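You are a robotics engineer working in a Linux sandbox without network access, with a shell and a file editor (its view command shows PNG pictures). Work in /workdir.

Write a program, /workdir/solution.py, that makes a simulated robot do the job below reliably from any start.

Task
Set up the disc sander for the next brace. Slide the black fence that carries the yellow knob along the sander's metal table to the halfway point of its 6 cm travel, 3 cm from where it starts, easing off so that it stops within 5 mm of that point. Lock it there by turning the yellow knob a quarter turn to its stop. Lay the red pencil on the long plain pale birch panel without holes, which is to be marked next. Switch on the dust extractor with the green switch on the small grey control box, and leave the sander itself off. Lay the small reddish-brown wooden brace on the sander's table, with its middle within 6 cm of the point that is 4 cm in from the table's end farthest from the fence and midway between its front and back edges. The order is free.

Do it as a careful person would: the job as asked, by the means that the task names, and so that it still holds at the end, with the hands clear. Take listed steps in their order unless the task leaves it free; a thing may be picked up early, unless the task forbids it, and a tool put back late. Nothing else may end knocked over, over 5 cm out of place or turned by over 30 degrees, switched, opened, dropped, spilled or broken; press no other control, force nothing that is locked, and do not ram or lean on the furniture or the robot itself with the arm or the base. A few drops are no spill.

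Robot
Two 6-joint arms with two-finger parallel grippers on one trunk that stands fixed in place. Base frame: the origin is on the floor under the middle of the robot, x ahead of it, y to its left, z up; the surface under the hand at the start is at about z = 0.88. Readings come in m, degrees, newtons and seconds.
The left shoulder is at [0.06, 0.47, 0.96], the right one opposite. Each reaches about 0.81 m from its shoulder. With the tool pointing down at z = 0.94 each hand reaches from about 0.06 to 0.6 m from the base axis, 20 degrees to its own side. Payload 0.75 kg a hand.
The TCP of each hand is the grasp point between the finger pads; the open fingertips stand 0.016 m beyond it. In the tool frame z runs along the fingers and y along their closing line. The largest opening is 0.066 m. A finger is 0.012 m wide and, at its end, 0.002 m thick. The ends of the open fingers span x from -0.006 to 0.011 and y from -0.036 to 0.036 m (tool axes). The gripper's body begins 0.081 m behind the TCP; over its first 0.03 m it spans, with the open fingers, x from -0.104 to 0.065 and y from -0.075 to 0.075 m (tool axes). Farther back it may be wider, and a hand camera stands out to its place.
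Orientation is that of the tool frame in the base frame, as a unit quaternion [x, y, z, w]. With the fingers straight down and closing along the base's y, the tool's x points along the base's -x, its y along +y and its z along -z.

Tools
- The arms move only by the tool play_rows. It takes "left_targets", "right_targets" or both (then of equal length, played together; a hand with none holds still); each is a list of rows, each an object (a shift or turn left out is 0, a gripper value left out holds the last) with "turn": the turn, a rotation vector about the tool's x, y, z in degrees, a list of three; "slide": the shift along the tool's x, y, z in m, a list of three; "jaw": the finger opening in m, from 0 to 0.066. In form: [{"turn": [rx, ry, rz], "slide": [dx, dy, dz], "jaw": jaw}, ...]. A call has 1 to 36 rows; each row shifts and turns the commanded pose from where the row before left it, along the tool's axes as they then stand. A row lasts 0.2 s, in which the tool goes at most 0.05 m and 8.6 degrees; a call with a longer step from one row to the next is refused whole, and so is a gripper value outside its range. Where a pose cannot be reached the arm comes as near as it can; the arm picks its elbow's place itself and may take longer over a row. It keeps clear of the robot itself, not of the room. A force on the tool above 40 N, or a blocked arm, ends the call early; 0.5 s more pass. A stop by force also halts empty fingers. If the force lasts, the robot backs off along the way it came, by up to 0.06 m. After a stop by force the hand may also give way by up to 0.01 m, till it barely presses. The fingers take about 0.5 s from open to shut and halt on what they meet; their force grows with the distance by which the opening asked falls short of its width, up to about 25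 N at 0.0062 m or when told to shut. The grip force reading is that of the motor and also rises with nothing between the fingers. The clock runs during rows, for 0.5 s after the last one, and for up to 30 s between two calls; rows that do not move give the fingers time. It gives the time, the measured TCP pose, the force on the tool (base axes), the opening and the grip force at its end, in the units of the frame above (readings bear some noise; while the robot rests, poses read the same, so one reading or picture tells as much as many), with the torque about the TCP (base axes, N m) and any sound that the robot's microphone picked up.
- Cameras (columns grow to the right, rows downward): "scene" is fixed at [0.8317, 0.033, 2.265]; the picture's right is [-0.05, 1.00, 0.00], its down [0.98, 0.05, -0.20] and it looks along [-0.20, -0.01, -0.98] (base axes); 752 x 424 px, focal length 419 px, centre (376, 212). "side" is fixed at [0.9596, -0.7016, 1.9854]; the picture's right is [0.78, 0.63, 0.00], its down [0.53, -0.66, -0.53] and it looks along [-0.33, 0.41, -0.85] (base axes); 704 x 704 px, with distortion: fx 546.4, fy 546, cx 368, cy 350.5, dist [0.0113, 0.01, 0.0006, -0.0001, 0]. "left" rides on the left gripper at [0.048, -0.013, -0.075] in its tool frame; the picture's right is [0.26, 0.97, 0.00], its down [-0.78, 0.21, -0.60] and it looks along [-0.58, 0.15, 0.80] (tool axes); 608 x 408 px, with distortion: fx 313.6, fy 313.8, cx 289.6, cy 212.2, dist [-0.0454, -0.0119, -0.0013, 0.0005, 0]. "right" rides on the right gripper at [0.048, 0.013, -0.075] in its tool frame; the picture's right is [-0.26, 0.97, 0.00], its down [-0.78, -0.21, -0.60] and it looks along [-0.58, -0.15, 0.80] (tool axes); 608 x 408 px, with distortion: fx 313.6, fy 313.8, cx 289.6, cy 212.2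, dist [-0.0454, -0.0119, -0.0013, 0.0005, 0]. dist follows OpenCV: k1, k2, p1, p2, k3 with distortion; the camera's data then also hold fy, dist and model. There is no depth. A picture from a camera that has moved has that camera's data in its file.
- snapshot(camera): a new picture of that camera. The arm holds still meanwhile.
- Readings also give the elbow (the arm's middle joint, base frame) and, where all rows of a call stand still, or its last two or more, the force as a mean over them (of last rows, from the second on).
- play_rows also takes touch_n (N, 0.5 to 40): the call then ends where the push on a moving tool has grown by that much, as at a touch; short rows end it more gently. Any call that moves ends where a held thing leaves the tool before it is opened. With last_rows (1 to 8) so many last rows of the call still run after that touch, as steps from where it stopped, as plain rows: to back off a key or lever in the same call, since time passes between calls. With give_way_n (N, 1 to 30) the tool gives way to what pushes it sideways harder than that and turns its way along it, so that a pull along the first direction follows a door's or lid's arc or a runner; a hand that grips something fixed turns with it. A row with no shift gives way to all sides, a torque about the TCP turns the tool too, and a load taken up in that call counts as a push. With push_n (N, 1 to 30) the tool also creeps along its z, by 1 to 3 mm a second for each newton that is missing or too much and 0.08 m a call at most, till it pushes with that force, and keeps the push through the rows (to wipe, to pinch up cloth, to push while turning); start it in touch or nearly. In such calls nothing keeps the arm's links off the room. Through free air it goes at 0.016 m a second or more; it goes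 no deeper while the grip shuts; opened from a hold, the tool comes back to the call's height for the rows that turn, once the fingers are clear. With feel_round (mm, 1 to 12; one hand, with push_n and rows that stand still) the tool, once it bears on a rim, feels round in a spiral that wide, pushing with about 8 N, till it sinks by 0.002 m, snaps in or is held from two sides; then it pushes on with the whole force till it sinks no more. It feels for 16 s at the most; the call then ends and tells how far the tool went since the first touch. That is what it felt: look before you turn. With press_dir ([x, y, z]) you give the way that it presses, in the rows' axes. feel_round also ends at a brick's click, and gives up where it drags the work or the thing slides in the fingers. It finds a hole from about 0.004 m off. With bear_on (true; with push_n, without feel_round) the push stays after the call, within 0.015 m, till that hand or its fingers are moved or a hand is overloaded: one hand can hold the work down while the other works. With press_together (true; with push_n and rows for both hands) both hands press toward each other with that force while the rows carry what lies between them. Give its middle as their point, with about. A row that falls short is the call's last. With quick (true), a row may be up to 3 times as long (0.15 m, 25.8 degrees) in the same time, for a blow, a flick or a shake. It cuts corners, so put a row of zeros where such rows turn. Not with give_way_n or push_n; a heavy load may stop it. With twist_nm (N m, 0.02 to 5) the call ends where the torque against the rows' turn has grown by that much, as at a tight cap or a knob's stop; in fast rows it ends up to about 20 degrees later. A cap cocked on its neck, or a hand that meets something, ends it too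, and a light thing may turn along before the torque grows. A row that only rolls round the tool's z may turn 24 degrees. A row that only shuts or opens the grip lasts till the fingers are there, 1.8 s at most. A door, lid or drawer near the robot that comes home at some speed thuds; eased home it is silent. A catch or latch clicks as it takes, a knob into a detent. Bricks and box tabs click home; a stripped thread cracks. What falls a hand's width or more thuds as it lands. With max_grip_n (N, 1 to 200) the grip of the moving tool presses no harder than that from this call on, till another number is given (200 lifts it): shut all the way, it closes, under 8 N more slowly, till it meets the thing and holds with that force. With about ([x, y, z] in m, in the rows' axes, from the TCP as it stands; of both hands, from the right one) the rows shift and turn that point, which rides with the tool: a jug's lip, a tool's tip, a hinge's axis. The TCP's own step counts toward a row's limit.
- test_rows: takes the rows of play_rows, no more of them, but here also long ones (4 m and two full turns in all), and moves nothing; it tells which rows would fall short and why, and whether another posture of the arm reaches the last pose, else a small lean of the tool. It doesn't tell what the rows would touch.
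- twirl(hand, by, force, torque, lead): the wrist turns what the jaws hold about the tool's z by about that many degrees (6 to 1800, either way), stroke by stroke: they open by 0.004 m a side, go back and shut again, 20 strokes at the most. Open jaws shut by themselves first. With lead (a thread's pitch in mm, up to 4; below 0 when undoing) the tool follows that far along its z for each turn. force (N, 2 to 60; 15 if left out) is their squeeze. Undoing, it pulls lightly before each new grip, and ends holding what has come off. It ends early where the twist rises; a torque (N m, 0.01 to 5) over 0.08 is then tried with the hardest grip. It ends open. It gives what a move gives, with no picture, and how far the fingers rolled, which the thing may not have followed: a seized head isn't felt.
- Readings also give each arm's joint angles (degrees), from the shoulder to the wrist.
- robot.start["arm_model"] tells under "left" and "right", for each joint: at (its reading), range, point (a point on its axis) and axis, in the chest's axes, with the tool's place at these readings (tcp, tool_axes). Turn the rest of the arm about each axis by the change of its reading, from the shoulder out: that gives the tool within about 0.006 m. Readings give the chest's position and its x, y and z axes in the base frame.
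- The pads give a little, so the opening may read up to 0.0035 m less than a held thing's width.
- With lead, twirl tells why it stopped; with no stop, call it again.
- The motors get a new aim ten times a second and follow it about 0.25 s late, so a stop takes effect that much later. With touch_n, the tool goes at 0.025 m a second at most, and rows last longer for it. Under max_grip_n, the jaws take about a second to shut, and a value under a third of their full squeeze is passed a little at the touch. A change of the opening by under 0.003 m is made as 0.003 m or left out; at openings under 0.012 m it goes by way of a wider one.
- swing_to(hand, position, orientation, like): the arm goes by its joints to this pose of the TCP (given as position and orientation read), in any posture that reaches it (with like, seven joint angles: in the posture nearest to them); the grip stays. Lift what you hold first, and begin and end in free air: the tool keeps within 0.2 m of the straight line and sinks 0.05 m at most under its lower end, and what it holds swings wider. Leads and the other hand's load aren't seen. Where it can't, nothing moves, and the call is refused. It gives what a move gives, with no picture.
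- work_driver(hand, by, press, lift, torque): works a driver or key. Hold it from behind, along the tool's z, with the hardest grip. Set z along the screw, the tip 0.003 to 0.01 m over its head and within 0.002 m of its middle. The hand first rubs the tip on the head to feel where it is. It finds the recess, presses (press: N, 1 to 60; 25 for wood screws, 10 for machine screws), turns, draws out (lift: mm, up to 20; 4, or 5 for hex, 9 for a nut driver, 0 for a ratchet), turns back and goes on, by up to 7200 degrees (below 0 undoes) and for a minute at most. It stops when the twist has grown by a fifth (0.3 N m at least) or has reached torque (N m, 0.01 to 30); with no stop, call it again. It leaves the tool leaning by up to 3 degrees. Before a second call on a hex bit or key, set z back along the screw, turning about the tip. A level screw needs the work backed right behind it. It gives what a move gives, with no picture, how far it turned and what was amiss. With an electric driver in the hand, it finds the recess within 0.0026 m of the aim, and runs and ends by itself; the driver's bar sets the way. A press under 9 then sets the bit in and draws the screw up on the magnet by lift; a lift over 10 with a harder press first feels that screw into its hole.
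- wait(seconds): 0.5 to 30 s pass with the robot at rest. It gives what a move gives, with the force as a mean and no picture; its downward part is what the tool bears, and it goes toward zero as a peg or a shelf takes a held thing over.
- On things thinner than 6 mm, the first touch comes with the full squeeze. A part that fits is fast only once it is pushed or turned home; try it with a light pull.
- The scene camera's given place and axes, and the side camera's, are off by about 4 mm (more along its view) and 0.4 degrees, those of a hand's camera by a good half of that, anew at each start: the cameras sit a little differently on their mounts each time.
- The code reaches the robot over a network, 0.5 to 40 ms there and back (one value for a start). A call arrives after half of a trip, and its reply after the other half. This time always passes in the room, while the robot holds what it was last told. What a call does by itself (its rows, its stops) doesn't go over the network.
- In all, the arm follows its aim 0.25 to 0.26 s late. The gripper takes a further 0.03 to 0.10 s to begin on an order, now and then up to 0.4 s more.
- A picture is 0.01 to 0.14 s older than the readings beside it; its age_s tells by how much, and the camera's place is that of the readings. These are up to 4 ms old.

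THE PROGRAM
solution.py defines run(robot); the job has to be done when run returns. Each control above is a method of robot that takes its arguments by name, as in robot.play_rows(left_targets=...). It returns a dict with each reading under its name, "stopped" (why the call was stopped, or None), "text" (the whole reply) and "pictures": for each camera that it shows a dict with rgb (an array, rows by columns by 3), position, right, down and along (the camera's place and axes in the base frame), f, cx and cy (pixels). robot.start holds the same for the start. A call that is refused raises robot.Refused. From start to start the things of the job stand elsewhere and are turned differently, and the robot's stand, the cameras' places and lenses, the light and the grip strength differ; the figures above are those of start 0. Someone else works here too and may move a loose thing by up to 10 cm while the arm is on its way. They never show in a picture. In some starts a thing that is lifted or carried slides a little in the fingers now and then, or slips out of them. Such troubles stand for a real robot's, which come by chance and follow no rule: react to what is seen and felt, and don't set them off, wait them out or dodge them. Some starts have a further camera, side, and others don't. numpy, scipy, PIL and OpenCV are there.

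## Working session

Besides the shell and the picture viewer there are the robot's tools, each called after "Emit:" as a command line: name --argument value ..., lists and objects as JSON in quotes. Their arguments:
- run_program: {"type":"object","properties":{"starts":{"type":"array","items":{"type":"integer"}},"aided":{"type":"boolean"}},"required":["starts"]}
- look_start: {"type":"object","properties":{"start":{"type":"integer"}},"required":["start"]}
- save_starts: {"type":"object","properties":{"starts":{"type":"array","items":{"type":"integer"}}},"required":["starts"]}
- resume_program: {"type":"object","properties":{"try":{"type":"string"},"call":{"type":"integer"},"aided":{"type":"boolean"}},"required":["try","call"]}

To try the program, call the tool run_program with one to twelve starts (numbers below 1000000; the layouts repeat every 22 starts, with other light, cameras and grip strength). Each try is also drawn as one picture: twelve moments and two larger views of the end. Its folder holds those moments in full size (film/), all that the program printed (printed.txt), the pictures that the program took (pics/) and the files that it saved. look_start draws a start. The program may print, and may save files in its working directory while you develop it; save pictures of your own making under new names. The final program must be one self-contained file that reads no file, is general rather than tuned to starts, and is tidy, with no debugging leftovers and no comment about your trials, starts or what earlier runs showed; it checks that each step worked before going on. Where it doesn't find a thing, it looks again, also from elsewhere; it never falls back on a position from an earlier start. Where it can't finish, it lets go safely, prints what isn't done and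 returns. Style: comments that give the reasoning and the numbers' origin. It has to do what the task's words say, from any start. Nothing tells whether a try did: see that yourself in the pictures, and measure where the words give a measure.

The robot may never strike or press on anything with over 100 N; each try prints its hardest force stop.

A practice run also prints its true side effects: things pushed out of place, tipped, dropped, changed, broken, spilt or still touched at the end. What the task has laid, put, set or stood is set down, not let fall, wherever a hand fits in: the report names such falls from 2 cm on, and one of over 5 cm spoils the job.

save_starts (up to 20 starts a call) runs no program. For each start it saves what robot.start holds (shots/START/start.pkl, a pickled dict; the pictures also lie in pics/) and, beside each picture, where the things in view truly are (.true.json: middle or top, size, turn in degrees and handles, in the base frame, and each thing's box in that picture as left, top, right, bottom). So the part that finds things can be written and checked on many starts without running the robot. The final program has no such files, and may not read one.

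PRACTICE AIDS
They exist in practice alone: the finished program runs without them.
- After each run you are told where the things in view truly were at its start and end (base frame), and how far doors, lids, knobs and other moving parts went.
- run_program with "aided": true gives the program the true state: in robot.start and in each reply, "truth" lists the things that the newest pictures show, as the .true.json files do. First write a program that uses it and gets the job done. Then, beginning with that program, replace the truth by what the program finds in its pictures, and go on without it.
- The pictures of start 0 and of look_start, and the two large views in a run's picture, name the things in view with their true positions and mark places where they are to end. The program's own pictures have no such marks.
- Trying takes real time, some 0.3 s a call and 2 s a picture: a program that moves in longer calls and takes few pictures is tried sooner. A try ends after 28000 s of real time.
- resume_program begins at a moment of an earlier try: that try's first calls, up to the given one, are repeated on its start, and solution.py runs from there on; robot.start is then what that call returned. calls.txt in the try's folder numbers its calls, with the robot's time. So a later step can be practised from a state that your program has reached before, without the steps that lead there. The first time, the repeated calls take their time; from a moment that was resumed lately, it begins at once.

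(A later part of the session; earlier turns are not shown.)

```bash
cd /workdir/dev; cat src/p1.py src/p2.py src/p3.py
```

```text
"""Set up the disc sander: fence, lock, brace, pencil and dust extractor.

The scene camera tells roughly where things are. The arms' readings are degrees off, so
the hand cameras do the rest: edge models of the things are fitted to their pictures,
and one Kalman filter learns the things' places and the arms' errors together. Every
step is checked in a new picture and done again if it didn't take.

Lengths are in metres and angles in degrees. A pose is a 4 x 4 matrix. The things' sizes
are the task's, or else their build as measured in close pictures; no place is assumed.
"""
import copy
import functools
import itertools

import cv2
import numpy as np
from numpy.linalg import inv, norm
from scipy.ndimage import gaussian_filter1d, maximum_filter1d
from scipy.spatial.transform import Rotation

BENCH = 0.88        # the bench top's height, from the robot's description
ALOFT = 0.98        # what is higher than this lies on the sander's table, not on the bench
TIP = 0.016         # the fingertips stand this far beyond the TCP
WIDE_OPEN = 0.066


class Failed(Exception):
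    """A step can't be carried out as planned."""


# ------------------------------------------------------------------------------ geometry

def unit(v):
    v = np.asarray(v, float)
    return v / np.maximum(norm(v, axis=-1, keepdims=True), 1e-12)


def pose(at=(0, 0, 0), turn=(0, 0, 0)):
    T = np.eye(4)
    T[:3, :3] = cv2.Rodrigues(np.radians(np.asarray(turn, float)))[0]
    T[:3, 3] = at
    return T


def level(x, y, z, yaw):
    return pose((x, y, z), (0, 0, yaw))


def tool_pose(at, heading, tilt, roll=0.0):
    """Fingers pointing down, swung by tilt toward the heading, then rolled about themselves."""
    return level(*at, heading) @ pose(turn=(0, 180 - tilt, 0)) @ pose(turn=(0, 0, roll))


def apply(T, points):
    return np.asarray(points, float) @ T[:3, :3].T + T[:3, 3]


def turn_of(T):
    return Rotation.from_matrix(T[:3, :3]).as_rotvec(degrees=True)


def pose_miss(target, T):
    """The shift, and the turn in radians, that take T to the target."""
    return np.r_[(target - T)[:3, 3], np.radians(turn_of(target @ inv(T)))]


def between(A, B, share):
    T = A @ pose(turn=share * turn_of(inv(A) @ B))
    T[:3, 3] += share * (B - A)[:3, 3]
    return T


def moved(T, shift):
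    return pose(shift) @ T


def wrap(angle, period=360):
    return (angle + period / 2) % period - period / 2


def lattice(*axes):
    """All combinations of the values along each axis, one to a row."""
    return np.stack(np.meshgrid(*axes, indexing='ij'), -1).reshape(-1, len(axes)).astype(float)


def spread(reach, count):
    return np.linspace(-reach, reach, count)


def first(items):
    return items[0]


class Box:
    def __init__(self, centre, half):
        self.centre, self.half = np.array(centre, float), np.array(half, float)

    def corners(self):
        return self.centre + self.half * lattice((-1, 1), (-1, 1), (-1, 1))

    def distance(self, points):
        """Distance of the points from the box, negative inside it."""
        out = np.abs(points - self.centre) - self.half
        return norm(np.maximum(out, 0), axis=-1) + np.minimum(out.max(-1), 0)

    def hides(self, eye, points):
        ray = points - eye
        ray = np.where(np.abs(ray) < 1e-9, 1e-9, ray)
        a, b = (self.centre - self.half - eye) / ray, (self.centre + self.half - eye) / ray
        enter, leave = np.minimum(a, b).max(1), np.maximum(a, b).min(1)
        return (enter < leave) & (enter > 0) & (enter < 0.99)

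    def edges(self, eye, spacing, colour=None, radius=0.0):
        """The edges seen from the eye; with a colour, only the outline. Radius rounds them."""
        half, axes, rows = self.half - radius, np.eye(3), []
        for k, si, sj in itertools.product(range(3), (-1, 1), (-1, 1)):
            i, j = (k + 1) % 3, (k + 2) % 3
            corner = si * axes[i] + sj * axes[j]
            mid = self.centre + corner * half
            faces = int(si * (eye - mid)[i] > 0) + int(sj * (eye - mid)[j] > 0)
            if half[k] > 0.001 and (faces == 1 or (faces == 2 and colour is None)):
                out = unit(np.cross(axes[k], eye - mid))
                out *= np.sign(out @ corner)
                mid, along = mid + radius * out, half[k] * axes[k]
                rows.append(edge(mid - along, mid + along, spacing, out, colour))
        return np.vstack(rows)


def edge(a, b, spacing, outward=(0, 0, 0), colour=None):
    """Points along an edge. Each row: place, direction, outward side, colour of the inner side."""
    a, b = np.asarray(a, float), np.asarray(b, float)
    count = max(1, round(norm(b - a) / spacing))
    rest = np.r_[unit(b - a), outward, np.zeros(3) if colour is None else colour]
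    share = (np.arange(count)[:, None] + 0.5) / count
    return np.hstack([a + share * (b - a), np.tile(rest, (count, 1))])


# ------------------------------------------------------------------------------ pictures

# Weights on the logarithms of red, green and blue. Only differences between neighbouring
# spots are used, so brightness and colour cast drop out.
YELLOW = np.array([0.5, 0.5, -1.0])
RED = np.array([1.0, -1.0, 0.0])
GREEN = np.array([-0.7, 1.0, -0.3])
TEAL = np.array([-1.0, 0.5, 0.5])
DARK = np.full(3, -1 / 3)
BROWN = 2 * RED + 0.5 * DARK
ANY_COLOUR = np.zeros(3)


def sample(image, pixels):
    """The image's values at these pixels; zero outside it."""
    flat = np.clip(pixels, -9, 9999).astype(np.float32).reshape(-1, 2)
    rows = np.resize(flat, (len(flat) // 1024 + 1, 1024, 2))    # remap wants a small 2-D grid
    values = cv2.remap(image, rows, None, cv2.INTER_LINEAR).reshape(-1, *image.shape[2:])
    return values[:len(flat)].reshape(pixels.shape[:-1] + image.shape[2:])


class View:
    """A picture, its lens, and which of its pixels are clear of the robot."""

    def __init__(self, picture):
        self.rgb = cv2.GaussianBlur(np.asarray(picture['rgb'], np.float32), (0, 0), 0.6)
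        self.log = np.log(self.rgb + 10)        # the offset keeps grain in black from counting
        self.clear = np.ones(self.rgb.shape[:2], np.float32)
        self.focal = np.array([picture['f'], picture.get('fy', picture['f'])])
        self.centre = np.array([picture['cx'], picture['cy']])
        self.dist = np.array(picture.get('dist', np.zeros(5)), float)
        axes = np.array([picture['right'], picture['down'], picture['along']]).T
        self.given_pose = pose(picture['position'], turn_of(axes))

    def camera(self, state):
        return self.given_pose

    def pixels(self, points):
        """Pixels of points in the camera's frame, by OpenCV's lens model."""
        k1, k2, p1, p2, k3 = self.dist
        z = np.maximum(points[..., 2], 0.002)
        x, y = points[..., 0] / z, points[..., 1] / z
        r = np.minimum(x * x + y * y, 2.0)      # past the picture's corners the model folds back
        gain = 1 + r * (k1 + r * (k2 + r * k3))
        u = x * gain + 2 * p1 * x * y + p2 * (r + 2 * x * x)
        v = y * gain + 2 * p2 * x * y + p1 * (r + 2 * y * y)
        return np.stack([u, v], -1) * self.focal + self.centre

    def without(self, *solids):
        """The mask of clear pixels, less what these sets of corners (camera frame) cover."""
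        mask = self.clear.copy()
        for corners in solids:
            if corners[:, 2].min() > 0:
                hull = cv2.convexHull(self.pixels(corners).round().astype(np.int32))
                cv2.fillConvexPoly(mask, hull, 0)
        return mask

    def edge_strength(self, mask, pixels, normals, colours, reach):
        """Relative contrast at half-pixel steps along each normal, reach pixels either way."""
        steps = np.arange(-reach - 1, reach + 1.01, 0.5)
        grid = pixels[:, None] + steps[:, None] * normals[:, None]
        along = normals[:, None, ::-1] * (1, -1)
        rgb = np.mean([sample(self.rgb, grid + s * along) for s in range(-2, 3)], 0)
        step = (rgb[:, :-4] - rgb[:, 4:]) / (gaussian_filter1d(rgb, 6, axis=1)[:, 2:-2] + 20)
        coloured = np.maximum(np.einsum('ntc,nc->nt', step, colours), 0)
        strength = np.where(colours.any(1)[:, None], coloured, np.sqrt((step ** 2).mean(2)))
        clear = sample(mask, grid) > 0.99
        return steps[2:-2], strength * (clear[:, :-4] & clear[:, 4:])


def edge_peaks(steps, strength):
    """Sub-pixel places of the contrast peaks, and from 0 to 1 how surely each is an edge."""
    peak = (strength == maximum_filter1d(strength, 7, axis=1)) & (strength > 0.04)  # over grain
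    left, right = np.roll(strength, 1, 1), np.roll(strength, -1, 1)
    peak &= (left > 0) & (right > 0)
    peak[:, [0, -1]] = False
    shift = 0.25 * (left - right) / np.minimum(left + right - 2 * strength, -1e-6)
    return steps + np.clip(shift, -0.25, 0.25), peak * strength / (strength + 0.12)


def search(view, state, thing, mask, centre, reach, yaws):
    """Try the thing at all places within reach of the centre; best (score, x, y, yaw)."""
    to_camera = inv(view.camera(state))
    probes = thing.probes(state)
    ends = np.cumsum([len(group) for group in probes])
    points = apply(thing.lean(state), np.vstack(probes))

    def colours_at(places, yaw, spots):
        spots = apply(level(0, 0, thing.height(state), yaw), spots)
        pixels = view.pixels(apply(to_camera, np.pad(places, ((0, 0), (0, 1)))[:, None] + spots))
        return np.where(sample(mask, pixels)[..., None] > 0.99, sample(view.log, pixels), np.nan)

    def best_of(places, angles):
        scores = np.array([thing.score(*np.split(colours_at(places, yaw, points), ends[:-1], 1))
                           for yaw in angles])
        scores = np.nan_to_num(scores, nan=-9)
        k, i = np.unravel_index(scores.argmax(), scores.shape)
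        return np.r_[scores[k, i], places[i], angles[k]]

    # Only the places where the thing's key point has most of its colour are worth trying.
    places = centre + lattice(*[np.arange(-r, r, thing.grain) for r in np.broadcast_to(reach, 2)])
    ring = thing.surround * unit([(1, 0, 0), (1, 1, 0), (0, 1, 0), (-1, 1, 0)])
    tint = colours_at(places, 0, np.vstack([(0, 0, 0), ring, -ring])) @ thing.tint
    hint = np.nan_to_num(tint[:, :1] - np.fmax(tint[:, 1:5], tint[:, 5:]), nan=-9).max(1)
    best = best_of(places[np.argsort(-hint)[:4000]], yaws)
    for step in (thing.grain, thing.grain / 3):
        best = best_of(best[1:3] + lattice(*[spread(2 * step, 7)] * 2), best[3] + spread(800 * step, 7))
    return best


def average(values):
    """Mean over a group of probes (axis 1) that are in view; NaN where none is."""
    seen = np.isfinite(values)
    return np.where(seen.any(1), np.where(seen, values, 0).sum(1) / np.maximum(seen.sum(1), 1), np.nan)


def vote(contrast, enough):
    """From -1 to 1, how well a row of probes shows a contrast; hidden ones count for nothing."""
    return np.nan_to_num(np.clip(contrast / enough, -1, 1)).mean(1)


# -------------------------------------------------------------------------------- things
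# A thing's state is x, y, z and yaw of its frame, then the positions of its moving parts.
# It is found by the colours at a few probes, and measured by its edges.

class Thing:
    grain = 0.003           # step of the search, about a pixel of the scene camera
    yaws = np.arange(-90, 90, 4.0)
    solids = ()             # boxes that the hand must keep clear of
    marks = np.zeros((1, 3))
    loose = False

    def first_state(self):
        """Its state and the state's deviation before it has been seen."""
        return (0, 0, BENCH + self.above_bench, 0), (1, 1, 0.001, 90)

    def key_points(self, state):
        """What a picture of it should show."""
        return apply(self.frame(state), self.body.corners())

    def frame(self, state):
        return level(*state[self.name][:4]) @ self.lean(state)

    def lean(self, state):
        return np.eye(4)

    def height(self, state):
        return state[self.name][2]

    def frames(self, state):
        """The pose of each part."""
        return [self.frame(state)]

    def settings(self, state):
        """Other positions that its moving parts may be in, each with its deviation."""
        return []

    def blinds(self):
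        """Boxes (part, box) that hide edges of the other parts."""
        return []


class Loose(Thing):
    """A long thing that lies about. Its state ends with its slope, for when one end has come to lie on something."""
    loose = True

    def first_state(self):
        mean, sigma = super().first_state()
        return (*mean, 0), (*sigma, 0.1)

    def lean(self, state):
        slope = state[self.name][4]
        rise = self.solids[0].half[0] * abs(np.sin(np.radians(slope)))      # the other end stays down
        return pose((0, 0, rise), (0, slope, 0))

    def settings(self, state):
        return [([0], [0.1])] + [([slope], [7]) for slope in (-30, -15, 15, 30)]

    def outline(self):
        return lattice(*map(spread, self.solids[0].half, (7, 2, 2)))


class Pencil(Loose):
    """Its frame lies in the middle of the red paint, which is 137 mm long and 7.5 mm thick."""
    name, above_bench, tint, surround, sure = 'pencil', 0.004, -GREEN, 0.012, 0.1
    body = Box((0, 0, 0), (0.0685, 0.00375, 0.00375))
    solids = (Box((0, 0, 0), (0.093, 0.004, 0.004)),)
    marks = lattice((-0.06, 0.06), [0], [0])
    # It is so thin that the fingertips go down to the bench, and lean little. Where it lies
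    # close beside something, the hand comes down off-centre, so that one finger fits between.
    opening, tip_height, tilts = 0.028, 0.0, (0, 10, -10, 20, -20, 35)
    grip_places = lattice(spread(0.03, 5), spread(0.007, 3))

    def probes(self, state):
        along = np.r_[spread(0.066, 15), -0.105, -0.075, 0.075, 0.105]
        return [lattice(along, [side], [0]) for side in (0, -0.011, 0.011)]

    def score(self, middle, left, right):
        # A line that is redder than both its sides, and that ends where the paint does.
        # Redness is taken as lack of green, which also holds where the gloss shines white.
        ridge = middle @ self.tint - np.fmax(left @ self.tint, right @ self.tint)
        unlike = vote(np.abs((left - right) @ DARK), 1.5)
        return (vote(ridge[:, :15], 0.15) + 0.3 * vote(ridge[:, :15], 1) - unlike
                - 0.3 * vote(np.maximum(ridge[:, 15:], 0), 0.3))

    def edges(self, eyes, state):
        sides = self.body.edges(eyes[0], 0.004, RED, self.body.half[1])
        ends = [edge((x, -0.0015, 0.002), (x, 0.0015, 0.002), 0.001, (x, 0, 0), RED) for x in (-0.0685, 0.0685)]
        return [np.vstack([sides, *ends])]


class Brace(Loose):
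    name, above_bench, tint, surround, sure = 'brace', 0.015, BROWN, 0.04, 0.5
    grain = 0.004
    body = Box((0, 0, 0), (0.06, 0.015, 0.015))
    solids = (body,)
    marks = lattice((-0.05, 0.05), [0], [0])
    # The sander's table is reached only with a leaning hand, so the brace is taken with that lean.
    opening, tip_height, tilts = 0.052, 0.008, range(0, 46, 5)
    grip_places = lattice(spread(0.015, 3), [0])

    def probes(self, state):
        along = spread(0.052, 7)
        return [lattice(along, (-0.008, 0.008), [0.015]), lattice(along, [-0.033], [0]), lattice(along, [0.033], [0]),
                lattice([-0.076], spread(0.008, 3), [0]), lattice([0.076], spread(0.008, 3), [0])]

    def score(self, top, *around):
        # Evenly reddish-brown, unlike what lies on each of its four sides.
        inside = average(top @ BROWN)[:, None]
        redness = average(top @ RED)[:, None]       # all that tells it from something black
        outside = [vote(np.maximum(inside - side @ BROWN, 3 * (redness - side @ RED)), 0.4) for side in around]
        border = average(np.concatenate(around, 1) @ RED)[:, None]
        uneven = average(np.abs(top @ BROWN - inside))
        unlike = vote(np.abs((around[0] - around[1]) @ DARK), 2)
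        return (np.mean(outside, 0) * np.isfinite(top[..., 0]).mean(1) - uneven - unlike
                + 0.5 * (vote(top @ RED - border, 0.12) - 1))

    def edges(self, eyes, state):
        # On the bench it is the redder wood, though in the sander's shadow not the darker.
        # On the sander, or leaning on it, it is seen against black, grey and brown.
        on_bench = self.frame(state)[2, 3] < BENCH + 0.027
        return [self.body.edges(eyes[0], 0.004, 3 * RED if on_bench else ANY_COLOUR)]


class Panel(Thing):
    """The birch panel's near end: 196 mm wide, 9 mm thick. Its frame is on the top, 60 mm in."""
    name, above_bench, tint, surround, sure = 'panel', 0.009, -YELLOW, 0.125, 0.3
    grain = 0.006
    yaws = np.arange(-60, 61, 4.0)              # it runs away from the robot
    body = Box((0, 0, -0.0045), (0.06, 0.098, 0.0045))
    marks = lattice([-0.06], (-0.09, 0.09), [0])

    def probes(self, state):
        across, along = spread(0.085, 7), spread(0.048, 5)
        return [lattice((-0.03, 0, 0.03, 0.05), across, [0]),
                lattice([-0.051], across, [0]), lattice([-0.072], across, [-0.009]),
                lattice(along, [0.089], [0]), lattice(along, [0.110], [-0.009]),
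                lattice(along, [-0.089], [0]), lattice(along, [-0.110], [-0.009])]

    def score(self, top, *borders):
        # Plain and less yellow than the bench beyond its end and both sides, yet no darker.
        pale = [vote((outer - inner) @ YELLOW, 0.1) for inner, outer in zip(borders[::2], borders[1::2])]
        top = np.concatenate([top, *borders[::2]], 1)
        uneven = average(norm(top - average(top)[:, None], axis=2))
        darker = average(top @ DARK) - average(np.concatenate(borders[1::2], 1) @ DARK)
        return 0.7 * np.mean(pale, 0) + 0.3 * np.min(pale, 0) - uneven - np.maximum(darker - 0.2, 0)

    def edges(self, eyes, state):
        corner = np.array([-0.06, 0.098, 0])
        rows = [edge(corner * (1, -1, 1), corner, 0.006, (-1, 0, 0), -YELLOW - 0.5 * DARK)]
        rows += [edge((-0.06, y, 0), (0.07, y, 0), 0.006, (0, y, 0), -YELLOW - 0.5 * DARK) for y in (-0.098, 0.098)]
        return [np.vstack(rows)]


class ControlBox(Thing):
    """Its frame is the lever's pivot, on the top. The lever tips 22 degrees either way."""
    name, above_bench, tint, surround, sure = 'control box', 0.06, GREEN, 0.03, 0.5
    yaws = np.arange(-44, 45, 4.0)              # it faces the robot
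    OFF, ON = 22, -22                           # OFF leans away from the front
    case = Box((0, 0, -0.03), (0.040, 0.055, 0.030))
    lever = Box((0, 0, 0.021), (0.004, 0.004, 0.0135))
    solids = (case,)

    def first_state(self):
        mean, sigma = super().first_state()
        return (*mean, self.OFF), (*sigma, 3)

    def key_points(self, state):
        base, lever = self.frames(state)
        return np.vstack([apply(base, self.case.corners()[1::2]), apply(lever, self.lever.corners())])

    def frames(self, state):
        base = self.frame(state)
        return [base, base @ pose(turn=(0, state[self.name][4], 0))]

    def probes(self, state):
        lever = apply(pose(turn=(0, state[self.name][4], 0)), lattice([0], [0], (0.018, 0.024, 0.03)))
        rim = np.vstack([lattice((-1, 1), spread(0.7, 4), [0]), lattice(spread(0.7, 4), (-1, 1), [0])])
        return [lever, rim * (0.031, 0.046, 0), rim * (0.049, 0.064, 0)]

    def score(self, lever, top, around):
        green = lever @ GREEN - average(top @ GREEN)[:, None]
        plain = average(norm(top - average(top)[:, None], axis=2))
        return vote(green, 0.15) + 0.3 * vote(green, 1) + 0.5 * vote(norm(top - around, axis=2), 0.3) - plain - 0.4

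    def edges(self, eyes, state):
        rim = self.case.edges(eyes[0], 0.006)
        sides = self.lever.edges(eyes[1], 0.002, GREEN, 0.004)
        sides[:, :3] += sides[:, 6:9] * 0.08 * (sides[:, 2:3] - 0.021)      # it widens toward its head
        return [rim[rim[:, 2] > -0.001], sides]

    def settings(self, state):
        return [([lean], [6]) for lean in (self.OFF, self.ON)]

    def blinds(self):
        return [(1, self.lever)]


class Sander(Thing):
    """Its frame is the knob's wing at the fence's start: x toward the disc, y to the left.

    The state goes on with the fence's travel (along -y) and the knob's turn (clockwise).
    """
    name, above_bench, tint, surround, sure = 'sander', 0.22, YELLOW, 0.02, 0.5
    yaws = np.arange(-44, 45, 3.0)              # its table faces the robot
    table = Box((0.0105, -0.0797, -0.043), (0.0503, 0.100, 0.005))
    fence = Box((0.0151, 0, -0.0267), (0.0347, 0.0058, 0.0105))
    wing = Box((0, 0, 0), (0.015, 0.004, 0.0068))
    disc = Box((0.065, -0.079, 0.005), (0.001, 0.078, 0.043))
    housing = Box((0.09, -0.079, -0.03), (0.03, 0.087, 0.087))
    solids = (table, housing,
              Box((0.17, -0.079, -0.01), (0.09, 0.07, 0.07)),           # motor
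              Box((0.135, -0.079, 0.075), (0.03, 0.025, 0.03)),         # its own switch
              Box((0.12, -0.079, -0.185), (0.175, 0.137, 0.035)),       # boards and foot
              Box((0.125, -0.075, -0.1), (0.165, 0.115, 0.055)))        # all that is under the table

    def first_state(self):
        # The fence's travel is counted from where it is found, so it starts at nought for sure.
        mean, sigma = super().first_state()
        return (*mean, 0, 0), (*sigma, 0.0002, 2)

    def key_points(self, state):
        base, fence, knob = self.frames(state)
        return np.vstack([apply(base, self.table.corners()[1::2]), apply(fence, self.fence.corners()[1::2]),
                          apply(knob, self.wing.corners())])

    def frames(self, state):
        base, (travel, turn) = self.frame(state), state[self.name][4:]
        fence = base @ pose((0, -travel, 0))
        return [base, fence, fence @ pose(turn=(0, 0, -turn))]

    def probes(self, state):
        travel, turn = state[self.name][4:]
        knob = apply(level(0, -travel, 0, -turn), lattice(spread(0.009, 3), [0], [0.003]))
        arc = np.radians(spread(60, 7))
        housing = np.c_[np.full(7, 0.085), -0.079 + 0.083 * np.sin(arc), -0.03 + 0.083 * np.cos(arc)]
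        motor = lattice((0.18, 0.22), (-0.119, -0.079, -0.039), [0.025])
        table = lattice((-0.03, -0.01), (-0.17, -0.13, -0.09), [-0.038])
        return [knob, np.vstack([housing, motor]), table]

    def score(self, knob, body, table):
        grey = average(table)[:, None]
        return (vote((knob - grey) @ YELLOW, 0.4) + 0.3 * vote((knob - grey) @ YELLOW, 2)
                + vote((body - grey) @ TEAL, 0.2) - 1)

    def edges(self, eyes, state):
        top = self.table.centre + (0, 0, 0.005)
        rows = [edge(top + (x, -0.1, 0), top + (x, 0.1, 0), 0.008) for x in (-0.0503, -0.0353, -0.0183, -0.0033)]
        rows += [edge(top + (-0.0503, y, 0), top + (0.0503, y, 0), 0.004) for y in (-0.1, 0.1)]
        disc = top + (0.0542, 0, 0.008)
        if eyes[0][0] < disc[0]:
            rim = [np.array([0, np.sin(a), np.cos(a)]) for a in np.radians(spread(85, 41))]
            rows += [edge(disc + 0.075 * a, disc + 0.075 * b, 1, a, 2 * RED) for a, b in zip(rim, rim[1:])]
        return [np.vstack(rows), self.fence.edges(eyes[1], 0.003, DARK, 0.0015),
                self.wing.edges(eyes[2], 0.0015, YELLOW, 0.0024)]

    def settings(self, state):
        return [((state[self.name][4], turn), (0.008, 12)) for turn in (0, 30, 60, 90)]

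    def blinds(self):
        return [(1, self.fence), (2, self.wing)]


class Held(Thing):
    """A thing in the fingers. Its state is how far it has slid between them, and tipped."""
    name = 'held'

    def __init__(self, view, thing, grip):
        self.view, self.edges, self.grip = view, thing.edges, grip

    def frames(self, state):
        *slide, tip = state[self.name]
        return [self.view.tool(state) @ pose(slide) @ inv(self.grip) @ pose(turn=(0, tip, 0))]


class Fingers(Thing):
    """The wide open fingers' outline. It tells how the hand's camera sits on its mount."""

    def __init__(self, view):
        self.name, self.view = None, view

    def frames(self, state):
        return [self.view.tool(state)]

    def edges(self, eyes, state):
        rows = []
        for side in (-1, 1):
            outline = np.array([(15.2, 47.9, -15.5), (10, 32.2, 14.5), (-1.3, 33, 14.5), (-6.4, 33, -15.5)])
            outline *= (0.001, 0.001 * side, 0.001)
            for a, b, out in zip(outline, outline[1:], ((1, 0, 0), (0, -side, 1), (-1, -side, 0))):
                rows.append(edge(a + 0.1 * (b - a), b - 0.1 * (b - a), norm(b - a) / 20, out, DARK))
        return [np.vstack(rows)]
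```

```bash
cd /workdir/dev; cat src/p4.py src/p5.py; cat tail.py exp_drop2.py
```

```text
# ------------------------------------------------------------------------- what is known

class Belief:
    """Kalman filter over named blocks of numbers: the things' states and the arms' errors."""

    def __init__(self):
        self.mean, self.cov, self.slots = np.zeros(0), np.zeros((0, 0)), {}
        self.random = np.random.default_rng(0)
        self.reset('play', np.zeros(6), np.ones(6))

    def __getitem__(self, name):
        return self.mean[self.slots[name]]

    def __contains__(self, name):
        return name in self.slots

    def reset(self, name, mean, sigma, first=0):
        """Set a block's numbers from the first one on, and forget what was known about them."""
        if name not in self.slots:
            self.slots[name] = len(self.mean) + np.arange(len(mean))
            self.mean, self.cov = np.pad(self.mean, (0, len(mean))), np.pad(self.cov, (0, len(mean)))
        i = self.slots[name][first:first + len(mean)]
        self.mean[i] = mean
        self.cov[i] = self.cov[:, i] = 0
        self.cov[i, i] = np.square(sigma)

    def loosen(self, name, sigma):
        i = self.slots[name]
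        self.cov[i, i] += np.square(sigma)

    def copy(self):
        other = copy.copy(self)
        other.mean, other.cov, other.slots = self.mean.copy(), self.cov.copy(), self.slots.copy()
        return other


class Fit:
    """The most likely state after one picture of a hand, given the belief before it.

    The unknowns u are whitened: the state is mean + root @ u, with u standard normal.
    """
    NOISE = 2.0     # pixels; more than an edge's own noise, as errors along one edge go together

    def __init__(self, belief, view, thing, mask, found=None):
        belief = belief.copy()
        self.belief, self.view, self.thing, self.mask = belief, view, thing, mask
        # No two pictures fit one model of the arm exactly, so each gets a little play of its own.
        belief.reset('play', np.zeros(6), [0.0004] * 3 + [0.15] * 3)
        self.names = [name for name in (view.arm.name, 'play', thing.name) if name]
        self.slots = np.concatenate([belief.slots[name] for name in self.names])
        self.root = np.linalg.cholesky(belief.cov[np.ix_(self.slots, self.slots)])
        self.u, self.cov = np.zeros(len(self.slots)), np.eye(len(self.slots))
        self.support = np.zeros(len(thing.frames(belief)))
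        if found is not None:
            self.start_at(found)
        for _ in range(2):
            if not self.sweep():
                return
        for width in (3, 2, 1.5, 1.2):
            self.refine(width)

    def state(self, u):
        values = self.belief.mean.copy()
        values[self.slots] += self.root @ u
        return {name: values[self.belief.slots[name]] for name in self.names}

    def parts(self, u):
        """The pose of each part in the camera's frame."""
        state = self.state(u)
        to_camera = inv(self.view.camera(state))
        return [to_camera @ frame for frame in self.thing.frames(state)]

    def project(self, points, u):
        return np.vstack([self.view.pixels(apply(T, p)) for T, p in zip(self.parts(u), points)])

    def slopes(self, points):
        """How the points' pixels move with each unknown."""
        pixels = self.project(points, self.u)
        steps = 0.001 * np.eye(len(self.u))
        return pixels, np.stack([self.project(points, self.u + step) - pixels for step in steps], -1) / 0.001

    def start_at(self, found):
        """Move the thing's marks to where the search saw them, which is good to about 3 mm."""
        seen = apply(inv(self.view.camera(self.belief)) @ found, self.thing.marks)
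        noise = 0.003 * self.view.focal[0] / seen[:, 2].mean()
        for _ in range(3):
            pixels, J = self.slopes([self.thing.marks])
            J, miss = J.reshape(-1, len(self.u)) / noise, (self.view.pixels(seen) - pixels).ravel() / noise
            self.cov = inv(np.eye(len(self.u)) + J.T @ J)
            self.u = self.cov @ J.T @ (miss + J @ self.u)

    def measure(self, reach=None):
        """For each edge point in view: its part, its slopes across the edge, the contrast there."""
        parts = self.parts(self.u)
        groups = self.thing.edges([inv(T)[:3, 3] for T in parts], self.belief)
        rows, part = np.vstack(groups), np.repeat(np.arange(len(groups)), [len(g) for g in groups])
        pixels, J = self.slopes([g[:, :3] for g in groups])
        along = unit(self.project([g[:, :3] + 1e-4 * g[:, 3:6] for g in groups], self.u) - pixels)
        outward = self.project([g[:, :3] + 1e-4 * g[:, 6:9] for g in groups], self.u) - pixels
        normals = along[:, ::-1] * (1, -1)
        normals *= np.where((normals * outward).sum(1) < 0, -1, 1)[:, None]
        seen = sample(self.mask, pixels) > 0.99
        points = np.vstack([apply(T, g[:, :3]) for T, g in zip(parts, groups)])
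        for k, box in self.thing.blinds():
            back = inv(parts[k])
            seen &= (part == k) | ~box.hides(back[:3, 3], apply(back, points))
        if seen.sum() < 10:
            return None
        J = np.einsum('nd,ndu->nu', normals, J)[seen]
        if reach is None:
            reach = int(np.clip(4 * np.sqrt(np.einsum('nu,uv,nv->n', J, self.cov, J).max()), 8, 70))
        self.pixels = pixels[seen]
        return (part[seen], J,
                *self.view.edge_strength(self.mask, pixels[seen], normals[seen], rows[seen, 9:], reach))

    def sweep(self):
        """Find the best of the many ways to match the edges, by sampling ever more narrowly."""
        measured = self.measure()
        if measured is None:
            return False
        _, J, steps, strength = measured
        strength = strength / (strength + 0.12)
        root = np.linalg.cholesky(self.cov)
        basis = root @ np.linalg.svd(J @ root, full_matrices=False)[2][:8].T    # all that shows
        mean, cov = np.zeros(basis.shape[1]), 1.5 * np.eye(basis.shape[1])
        rows = np.arange(len(J))
        for _ in range(8):
            tries = self.belief.random.multivariate_normal(mean, cov, 1500)
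            shift = tries @ (J @ basis).T
            blurred = gaussian_filter1d(strength, max(1.0, 0.4 * shift.std(0).mean()), axis=1)
            index = np.clip(np.rint(2 * (shift - steps[0])).astype(int), 0, len(steps) - 1)
            score = blurred[rows, index].sum(1) - 0.25 * ((self.u + tries @ basis.T) ** 2).sum(1)
            best = tries[np.argsort(-score)[:60]]
            mean, cov = best.mean(0), 0.8 * np.cov(best.T) + 0.2 * cov
        self.u = self.u + basis @ mean
        self.cov = 0.25 * self.cov
        return True

    def refine(self, width):
        """One Gauss-Newton step toward the edges within about this many pixels."""
        measured = self.measure(8)
        if measured is None:
            self.support[:] = 0
            return
        part, J, steps, strength = measured
        places, sure = edge_peaks(steps, strength)
        votes = sure ** 2 * np.exp(-0.5 * (places / width) ** 2)
        total = votes.sum(1)
        miss, self.hits = (votes * places).sum(1) / (total + 1e-9), total / (total + 0.05)
        weight = self.hits / self.NOISE ** 2
        self.cov = inv(np.eye(len(self.u)) + J.T @ (J * weight[:, None]))
        self.u = self.cov @ J.T @ (weight * (miss + J @ self.u))
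        # The share of each part's edges that the picture shows; a few points alone don't count.
        self.support = np.array([self.hits[part == k].sum() / max((part == k).sum(), 15)
                                 for k in range(len(self.support))])

    def quality(self):
        """Edges that are really there count for a fit, an unlikely state against it."""
        return 0.5 * (self.support.mean() + self.support.min()) - 0.003 * self.u @ self.u

    def update(self, belief):
        gain = self.belief.cov[:, self.slots] @ inv(self.root).T
        belief.mean = self.belief.mean + gain @ self.u
        belief.cov = self.belief.cov - gain @ (np.eye(len(self.u)) - self.cov) @ gain.T
        belief.reset('play', np.zeros(6), np.ones(6))


def better(fit, rivals):
    """A rival has to beat the fit by more than the quality varies by chance."""
    return max([fit, *rivals], key=lambda other: other.quality() - 0.06 * (other is not fit))


# ---------------------------------------------------------------------------------- arms

JOINTS = [0, 1, 3, 4, 5, 6]     # the third of the seven readings belongs to no joint


def finger_corners(gap, side, margin=0.0):
    """A finger is a wedge: thin at its tip, 42 mm thick at its root 65 mm behind the TCP."""
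    tip = lattice((-0.002 - margin, 0.011 + margin), (-margin, 0.003 + margin), [TIP + margin])
    root = lattice((-0.015 - margin, 0.026 + margin), (-margin, 0.042 + margin), [-0.065])
    return (np.vstack([tip, root]) + (0, gap / 2, 0)) * (1, side, 1)


class HandView(View):
    """A picture of a hand's camera, whose true pose depends on the arm's errors."""

    def __init__(self, picture, arm, gap):
        super().__init__(picture)
        self.arm = arm
        tool = self.given_pose @ inv(arm.mount)
        self.joints = arm.chain.solve(tool, arm.chain.guess(tool))
        to_camera = inv(self.camera(arm.belief)) @ self.tool(arm.belief)
        self.clear = self.without(*[apply(to_camera, finger_corners(gap, side, 0.001)) for side in (-1, 1)])

    def tool(self, state):
        play = state['play']
        return self.arm.true_pose(self.joints, state) @ pose(play[:3], play[3:])

    def camera(self, state):
        error = state[self.arm.name]
        return self.tool(state) @ self.arm.mount @ pose(error[9:12], error[12:15])


class Chain:
    """An arm's kinematics, from the robot's own model."""

    def __init__(self, start, name):
        model = start['arm_model'][name]
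        chest = pose(start['chest position'], turn_of(np.array(start['chest axes']).T))
        self.rest, self.range = np.array(model['at'])[JOINTS], np.array(model['range'])[JOINTS]
        self.axes = unit(np.array(model['axis'])[JOINTS]) @ chest[:3, :3].T
        self.points = apply(chest, np.array(model['point'])[JOINTS])
        self.tool = chest @ pose(model['tcp'], turn_of(np.array(model['tool_axes']).T))
        self.shoulder, elbow, wrist = self.points[[1, 2, 4]]
        self.span = norm(elbow - self.shoulder) + norm(wrist - elbow)
        self.wrist = apply(inv(self.tool), wrist)       # in the tool's frame

    def links(self, joints):
        """How far each link is from where it rests."""
        T, links = np.eye(4), []
        for axis, point, angle in zip(self.axes, self.points, joints - self.rest):
            step = pose(turn=axis * angle)
            step[:3, 3] = point - step[:3, :3] @ point
            T = T @ step
            links.append(T)
        return np.array(links)

    def pose(self, joints):
        return self.links(joints)[-1] @ self.tool

    def pose_and_slopes(self, joints):
        """The tool's pose, and its shift and turn for each radian of each joint."""
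        links = self.links(joints)
        T = links[-1] @ self.tool
        axes = np.einsum('jab,jb->ja', links[:, :3, :3], self.axes)
        points = np.einsum('jab,jb->ja', links[:, :3, :3], self.points) + links[:, :3, 3]
        return T, np.hstack([np.cross(axes, T[:3, 3] - points), axes]).T

    def guess(self, target):
        """The resting posture, with the waist and the roll turned toward a pose."""
        joints = self.rest.copy()
        x, y, _ = apply(target, self.wrist) - self.shoulder
        joints[0] = np.degrees(np.arctan2(y, x)) * self.axes[0, 2]
        R = inv(self.pose(joints)) @ target
        roll = np.degrees(np.arctan2(R[1, 0] - R[0, 1], R[0, 0] + R[1, 1]))
        joints[5] += roll * (self.axes[5] @ self.tool[:3, 2])
        return joints

    def solve(self, target, joints):
        """The joints for a pose, by Newton steps from the given ones; None if there are none."""
        joints = np.array(joints, float)
        for _ in range(40):
            T, J = self.pose_and_slopes(joints)
            miss = pose_miss(target, T)
            if np.abs(miss).max() < 1e-6:
                return joints
            step = np.linalg.solve(J.T @ J + 1e-6 * np.eye(6), J.T @ miss)
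            joints += np.degrees(step) * min(1, 0.4 / np.abs(step).max())
        return None


class Arm:
    # Its errors: six joint offsets, a shift of the whole arm, and the camera's shift and turn
    # on its mount. Their sizes follow the description: some millimetres, 2 to 6 degrees in all.
    ERRORS = np.r_[1.5, 1.5, 1.5, 3, 2.5, 2.5, [0.007] * 3, [0.003] * 3, [0.3] * 3]

    def __init__(self, robot, name, belief):
        self.robot, self.name, self.belief = robot, name, belief
        self.chain, self.reply = Chain(robot.start, name), robot.start
        self.mount = inv(self.read_pose()) @ View(robot.start['pictures'][name]).given_pose
        self.command = self.home = self.joints()
        self.anchored = True        # whether the command kept here is surely the robot's own
        self.way = np.ones(6)       # which way each joint last turned
        self.calibrate_mount()

    def calibrate_mount(self):
        """Begin with no knowledge of the errors but what the first picture of the fingers gives."""
        self.belief.reset(self.name, np.zeros(15), self.ERRORS)
        view = HandView(self.robot.start['pictures'][self.name], self, WIDE_OPEN)
        fit = max((Fit(self.belief, view, Fingers(view), np.ones_like(view.clear)) for _ in range(3)), key=Fit.quality)
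        if fit.quality() > 0.5:
            fit.update(self.belief)
        self.lens = HandView(self.robot.start['pictures'][self.name], self, WIDE_OPEN)
        self.open_view = cv2.GaussianBlur(self.lens.clear, (0, 0), 12, borderType=cv2.BORDER_CONSTANT)

    def reading(self, what):
        return self.reply[f'{self.name}_{what}']

    def gap(self):
        return self.reading('finger_gap')

    def read_pose(self):
        return pose(self.reading('position'), Rotation.from_quat(self.reading('orientation')).as_rotvec(degrees=True))

    def joints(self):
        """The pose is read more finely than the joints' angles, so they are taken from it."""
        coarse = np.array(self.reading('joint angles'))[JOINTS]
        fine = self.chain.solve(self.read_pose(), coarse)
        return coarse if fine is None else fine

    def true_pose(self, joints, state):
        error = state[self.name]
        return moved(self.chain.pose(joints + error[:6]), error[6:9])

    def tool(self):
        return self.true_pose(self.joints(), self.belief)

    def reach(self, target, near=None, spare=0.01):
        """The joints that truly put the tool there; None unless that leaves some reach to spare."""
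        chain, error = self.chain, self.belief[self.name]
        target = moved(target, -error[6:9])
        if norm(apply(target, chain.wrist) - chain.shoulder) > chain.span - spare:
            return None
        joints = chain.solve(target, chain.guess(target) if near is None else near + error[:6])
        if joints is None:
            return None
        joints -= error[:6]
        margin = min(2 + 300 * spare, 6)
        inside = (joints > chain.range[:, 0] + margin) & (joints < chain.range[:, 1] - margin)
        # With a nearly straight wrist the forearm would spin round for the least move.
        return joints if inside.all() and joints[4] > 15 else None

    def sight(self, tool, points):
        """From 0 to 1, how well the camera would see these points from a pose, jaws wide open."""
        pixels = self.lens.pixels(apply(inv(tool @ self.mount @ pose(self.belief[self.name][9:12])), points))
        return sample(self.open_view, pixels).mean()

    def snapshot(self):
        return HandView(self.robot.snapshot(camera=self.name)['pictures'][self.name], self, self.gap())

    def trail(self, joints, way):
        """How far a joint stays behind its command, through friction, when turning this way.

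        Measured on free moves, and taken a little short so as never to overshoot. Lifting,
        the shoulder trails by far the most, in proportion to the lever of the arm's weight.
        """
        trail = np.array([0.12, 0.2, 0.24, 0.28, 0.32, 0.24]) * way
        if way[1] < 0:
            trail[1] = -6.5 * norm((self.chain.pose(joints)[:3, 3] - self.chain.shoulder)[:2]) ** 2
        return trail

    def send(self, commands, jaw=None):
        """Play joint commands as rows, cut to a row's limits of 0.05 m and 8.6 degrees."""
        rows, last = [], self.chain.pose(self.command)
        for target in map(self.chain.pose, commands):
            step = inv(last) @ target
            count = int(max(norm(step[:3, 3]) / 0.045, norm(turn_of(step)) / 8)) + 1
            for left in range(count, 0, -1):
                step = inv(last) @ between(last, target, 1 / left)
                rows.append({'slide': step[:3, 3].tolist(), 'turn': turn_of(step).tolist()})
                last = last @ step
        if jaw is not None:
            rows[0]['jaw'] = float(jaw)
        for row in range(0, len(rows), 36):
            self.reply = self.robot.play_rows(**{f'{self.name}_targets': rows[row:row + 36]})
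            # After a stop the robot goes on from where the arm is; after falling short, from about there.
            if self.reply['stopped'] or 'out of reach' in self.reply['text']:
                self.command, self.anchored = self.joints(), bool(self.reply['stopped'])
                if self.reply['stopped'] or len(rows) > 1:
                    raise Failed(f"the {self.name} arm was stopped: {self.reply['stopped'] or 'out of reach'}")
                return
        self.command = commands[-1]

    def anchor(self, joints):
        """Rows only add to the robot's commanded pose, which can't be read. This sets it outright."""
        T = self.chain.pose(joints)
        self.reply = self.robot.swing_to(hand=self.name, position=T[:3, 3].tolist(), like=np.insert(joints, 2, 0).tolist(),
                                         orientation=Rotation.from_matrix(T[:3, :3]).as_quat().tolist())
        self.command, self.anchored = self.joints() if self.reply['stopped'] else joints, True

    def follow(self, path, jaw=None):
        """Go through these joint angles, one to a row, leading each joint by what it trails."""
        commands, last = [], self.joints()
        # The errors change with the posture, so the farther the arm goes the less they are known.
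        distance = norm((self.chain.pose(path[-1]) - self.chain.pose(last))[:3, 3])
        self.belief.loosen(self.name, np.sqrt(distance) * np.r_[[0.3] * 6, [0.002] * 3, [0] * 6])
        for joints in path:
            turning = np.abs(joints - last) > 0.05
            self.way = np.where(turning, np.sign(joints - last), self.way)
            last = np.where(turning, joints, last)
            commands.append(joints + self.trail(joints, self.way))
        self.send(commands, jaw)

    def settle(self, target, within, tries=4):
        """Nudge the tool until it is this near the target.

        To turn the shoulder back, its command would have to cross 2 degrees of friction,
        which it doesn't do finely. So the other joints make up for it then.
        """
        weights = np.r_[1, 1, 1, [0.1] * 3]     # a degree of turn counts like 2 mm
        for _ in range(tries):
            joints, miss = self.joints(), pose_miss(target, self.tool())
            if norm(miss[:3]) < within:
                return
            J = self.chain.pose_and_slopes(joints)[1] * weights[:, None]
            for _ in range(2):
                step = np.degrees(np.linalg.solve(J.T @ J + 2e-3 * np.eye(6), J.T @ (weights * miss)))
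                if step[1] * self.way[1] >= 0:
                    break
                J[:, 1] = 0
            way = np.where(np.abs(step) > 0.05, np.sign(step), self.way)
            step = np.clip(step, -1, 1) + 0.5 * (self.trail(joints, way) - self.trail(joints, self.way))
            self.way = way
            self.send([self.command + step / 2, self.command + step])

    def line(self, target, step):
        """Joint angles along the straight way to a pose, easing in and out."""
        start, joints, path = self.tool(), self.joints(), []
        count = int(max(norm((target - start)[:3, 3]), 0.003 * norm(turn_of(inv(start) @ target))) / step) + 2
        for share in eased(count):
            joints = self.reach(between(start, target, share), joints, spare=0.001)
            if joints is None:
                raise Failed(f'the {self.name} arm cannot go straight there')
            path.append(joints)
        return path

    def move(self, target, step=0.012, jaw=None, within=None):
        """Move straight, by about `step` a row; with within, go on until the tool is that near."""
        self.follow(self.line(target, step), jaw)
        if within:
            self.settle(target, within)
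            if norm((target - self.tool())[:3, 3]) > within + 0.006:
                raise Failed(f'the {self.name} hand does not get to its place')

    def swing(self, goal, step=0.03, jaw=None):
        """Turn all joints evenly to the goal."""
        now = self.joints()
        length = norm((self.chain.pose(goal) - self.chain.pose(now))[:3, 3])
        count = int(max(length, 0.005 * np.abs(goal - now).max()) / step) + 2
        self.follow([now + share * (goal - now) for share in eased(count)], jaw)
        if not self.anchored or np.abs(self.joints() - goal).max() > 3:     # friction leaves half of that
            self.anchor(goal)

    def nudge(self, shift):
        """Add a small shift of the tool to the command, at about 5 mm a second."""
        step = np.degrees(np.linalg.solve(self.chain.pose_and_slopes(self.joints())[1], np.r_[shift, 0, 0, 0]))
        self.send([self.command + share * step for share in eased(int(norm(shift) / 0.001) + 2)])

    def draw(self, shift):
        """Add a shift to the command with the shoulder still; the tool tips about its y instead.

        Near full reach the shoulder's friction alone reads as 25 N, of the 40 N that stop the arm.
        """
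        start, joints, commands = self.joints(), self.joints(), []
        for share in np.diff(eased(8), prepend=0):
            T, J = self.chain.pose_and_slopes(joints)
            J = np.vstack([J[:3], T[:3, [0, 2]].T @ J[3:]]) * (1, 0, 1, 1, 1, 1)
            joints += np.degrees(np.linalg.lstsq(J, np.r_[share * shift, 0, 0], rcond=None)[0])
            commands.append(self.command + joints - start)
        self.send(commands)

    def roll(self, angle):
        """Turn the last joint alone, at about 20 degrees a second."""
        self.send([self.command + (0, 0, 0, 0, 0, share * angle) for share in eased(int(abs(angle) / 4) + 2)])

    def grip(self, width):
        self.send([self.command], width)
        return self.gap()


def eased(count):
    """Shares of the way, in count steps that start and end slowly."""
    share = np.arange(1, count + 1) / count
    return share - 0.8 * np.sin(2 * np.pi * share) / (2 * np.pi)




# ======== development only ========
import pickle, traceback, builtins
LOG = open('log.txt', 'w')
def print(*a):
    builtins.print(*a, file=LOG, flush=True)
    if not str(a[0]).startswith(('#', '   ')): builtins.print(str(a[0])[:1500 if 'Traceback' in str(a[0]) else 170])
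np.set_printoptions(suppress=True, linewidth=220, precision=2)
DEV = dict(log=[], n=0, verbose=True)
_look, _send, _Fit_init, _snap = Workshop.look, Arm.send, Fit.__init__, Arm.snapshot
def _fit_init(self, *a, **k):
    _Fit_init(self, *a, **k); DEV.setdefault('fits', []).append(self)
Fit.__init__ = _fit_init
def _snapshot(self):
    o = self.robot.snapshot(camera=self.name); DEV['truth'] = o.get('truth'); DEV['pic'] = o['pictures'][self.name]
    return HandView(o['pictures'][self.name], self, self.gap())
Arm.snapshot = _snapshot
def look(self, arm, thing, reach=0.08):
    DEV['fits'] = []; before = self.belief.copy()
    ok = _look(self, arm, thing, reach); view = DEV['fits'][0].view
    f = max(DEV['fits'], key=Fit.quality); v = self.belief[thing.name]; DEV['n'] += 1
    tr = ''
    for t in DEV.get('truth') or []:
        if (thing.name, t['name']) in (('sander', 'sander fence'), ('sander', 'fence lock'), ('control box', 'extractor switch')): tr += f" true {t['now']}"
        if thing.loose and thing.name in t['name']: tr += f" true {t['centre']} {t.get('yaw')}"
    rel = inv(view.tool(self.belief)) @ thing.frames(self.belief)[-1]; rel0 = inv(view.tool(before)) @ thing.frames(before)[-1]
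    extra = v[3:].copy()
    if thing.name == 'sander': extra[1] *= 1000
    print(f"#{DEV['n']} {arm.name[0]} {thing.name[:3]} {'ok' if ok else 'NO'} q", np.array([x.quality() for x in DEV['fits']]), 'sup', f.support, f'u {norm(f.u):.1f}',
          (v[:3] * 1e3).round(1), extra.round(1), 'd', ((rel - rel0)[:3, 3] * 1e3).round(1), tr)
    im = view.rgb.astype(np.uint8).copy()
    if hasattr(f, 'hits') and len(f.hits) == len(f.pixels):
        for p, h in zip(f.pixels, f.hits): cv2.circle(im, tuple(map(int, np.round(p))), 1, (0, 255, 255) if h > .5 else (255, 0, 255), -1)
    cv2.putText(im, f"{DEV['n']} {thing.name} {f.quality():.2f}", (5, 400), 0, .6, (0, 255, 0), 2)
    cv2.imwrite(f"fit_{DEV['n']:03d}.jpg", im[..., ::-1])
    DEV['log'].append(dict(n=DEV['n'], arm=arm.name, thing=thing.name, reach=reach, pic=DEV['pic'], gap=arm.gap(), mean=before.mean, cov=before.cov, slots=before.slots, located=[t.name for t in self.located]))
    return ok
Workshop.look = look
_watch = Job.watch_fence
def watch_fence(self, arm):
    DEV['fits'] = []; v = _watch(self, arm); f = max(DEV['fits'], key=lambda f: f.support[:2].min())
    print(f"#w {v[0]*1e3:.1f} {v[1]:.0f} sup", f.support, 'true', [t['now'] for t in DEV.get('truth') or [] if t['name'] in ('sander fence', 'fence lock')], 'gap', arm.gap())
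    return v
Job.watch_fence = watch_fence
def send(self, commands, jaw=None):
    import inspect
    try: _send(self, commands, jaw)
    finally:
        r = self.reply; names = [f.function for f in inspect.stack()[1:5] if f.function not in ('follow',)]
        sound = [l for l in r['text'].split('\n') if 'sound' in l.lower() or 'hear' in l.lower()]
        for t in r.get('truth') or []:
            if 0.002 < self.gap() < .035 and names[0] != 'grip' and 'carry' in [f.function for f in inspect.stack()[:9]] and any(k in t['name'] for k in ('brace', 'pencil')) and norm(np.array(t['centre']) - self.tool()[:3, 3]) < .08:
                sound = sound + [f"held {(apply(inv(self.tool()), t['centre']) * 1e3).round(0)}"]
        if True:
            print(f"   {r['clock']:.1f} {self.name[0]} {'<'.join(names[:2])} n{len(commands)} at", (self.tool()[:3, 3] * 1e3).round(1), 'lag', (self.joints() - commands[-1]).round(1), 'F', np.round(self.reading('force')), 'gap', self.gap(), r['stopped'] or '', *sound, *[l for l in r['text'].split('\n') if 'out of reach' in l])
Arm.send = send
_anchor = Arm.anchor
def anchor(self, joints):
    off = self.joints() - joints
    if np.abs(off).max() > 2.5: print('ANCHOR', self.name, off)
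    _anchor(self, joints)
Arm.anchor = anchor
_still = Job.still_there
def still_there(self, thing):
    ok = _still(self, thing)
    print(('# still' if ok else 'NOT STILL'), thing.name)
    return ok
Job.still_there = still_there
_slide = Job.slide_in_hand
def slide_in_hand(self, arm, thing, grip):
    DEV['fits'] = []; v = _slide(self, arm, thing, grip); f = max(DEV['fits'], key=Fit.quality); DEV['n'] += 1
    tr = [(apply(inv(arm.tool()), t['centre']) - inv(grip)[:3, 3]) * 1e3 for t in DEV.get('truth') or [] if thing.name in t['name']]
    print(f"#h{DEV['n']} {thing.name} q", np.array([x.quality() for x in DEV['fits']]), 'fit', f.state(f.u)['held'] * (1e3, 1e3, 1e3, 1), 'true', *tr)
    im = f.view.rgb.astype(np.uint8).copy()
    if hasattr(f, 'hits') and len(f.hits) == len(f.pixels):
        for p, h in zip(f.pixels, f.hits): cv2.circle(im, tuple(map(int, np.round(p))), 1, (0, 255, 255) if h > .5 else (255, 0, 255), -1)
    cv2.imwrite(f"held_{DEV['n']:03d}.jpg", im[..., ::-1])
    DEV.setdefault('held', []).append(dict(n=DEV['n'], arm=arm.name, thing=thing.name, pic=DEV['pic'], gap=arm.gap(), grip=grip, mean=self.belief.mean.copy(), cov=self.belief.cov.copy()))
    return v
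Job.slide_in_hand = slide_in_hand
_run = run
def run(robot):
    try: _run(robot)
    except Exception: print(traceback.format_exc())
    finally: pickle.dump(dict(start=dict(robot.start), log=DEV['log'], held=DEV.get('held')), open('log.pkl', 'wb'))

# ---- simulated drops beside the sander ----
import os, inspect
class Dropper:
    def __init__(self, robot):
        self._r = robot
        self.rng = np.random.default_rng(int.from_bytes(os.urandom(4), 'little'))
        self.off = self.rng.uniform(0.02, 0.08)
    def __getattr__(self, k): return getattr(self._r, k)
    def play_rows(self, **kw):
        fr = [f for f in inspect.stack()[:12] if f.function == 'carry']
        if fr and self.off is not None:
            loc = fr[0].frame.f_locals; (key, rows), = kw.items()
            T = loc['arm'].tool(); line = loc['self'].belief['sander'][1] - 0.18 - self.off
            for k, r in enumerate(rows):
                T = T @ pose(r['slide'], r['turn'])
                if T[1, 3] > line and T[2, 3] > 1:
                    self.off = None
                    rows = [dict(r) for r in rows[:k + 2]]; rows[k]['jaw'] = 0.04
                    o = self._r.play_rows(**{key: rows})
                    o = dict(self._r.play_rows(**{key: [{'jaw': 0.0}]})); o['stopped'] = 'simulated slip'
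                    print(f"DROP brace at {o[key[:-8] + '_position']}")
                    return o
        return self._r.play_rows(**kw)
Job.set_fence = Job.switch_on = Job.lay_pencil = lambda self: None
Job.still_there = lambda self, thing: True
_run2 = run
def run(robot): _run2(Dropper(robot))
```

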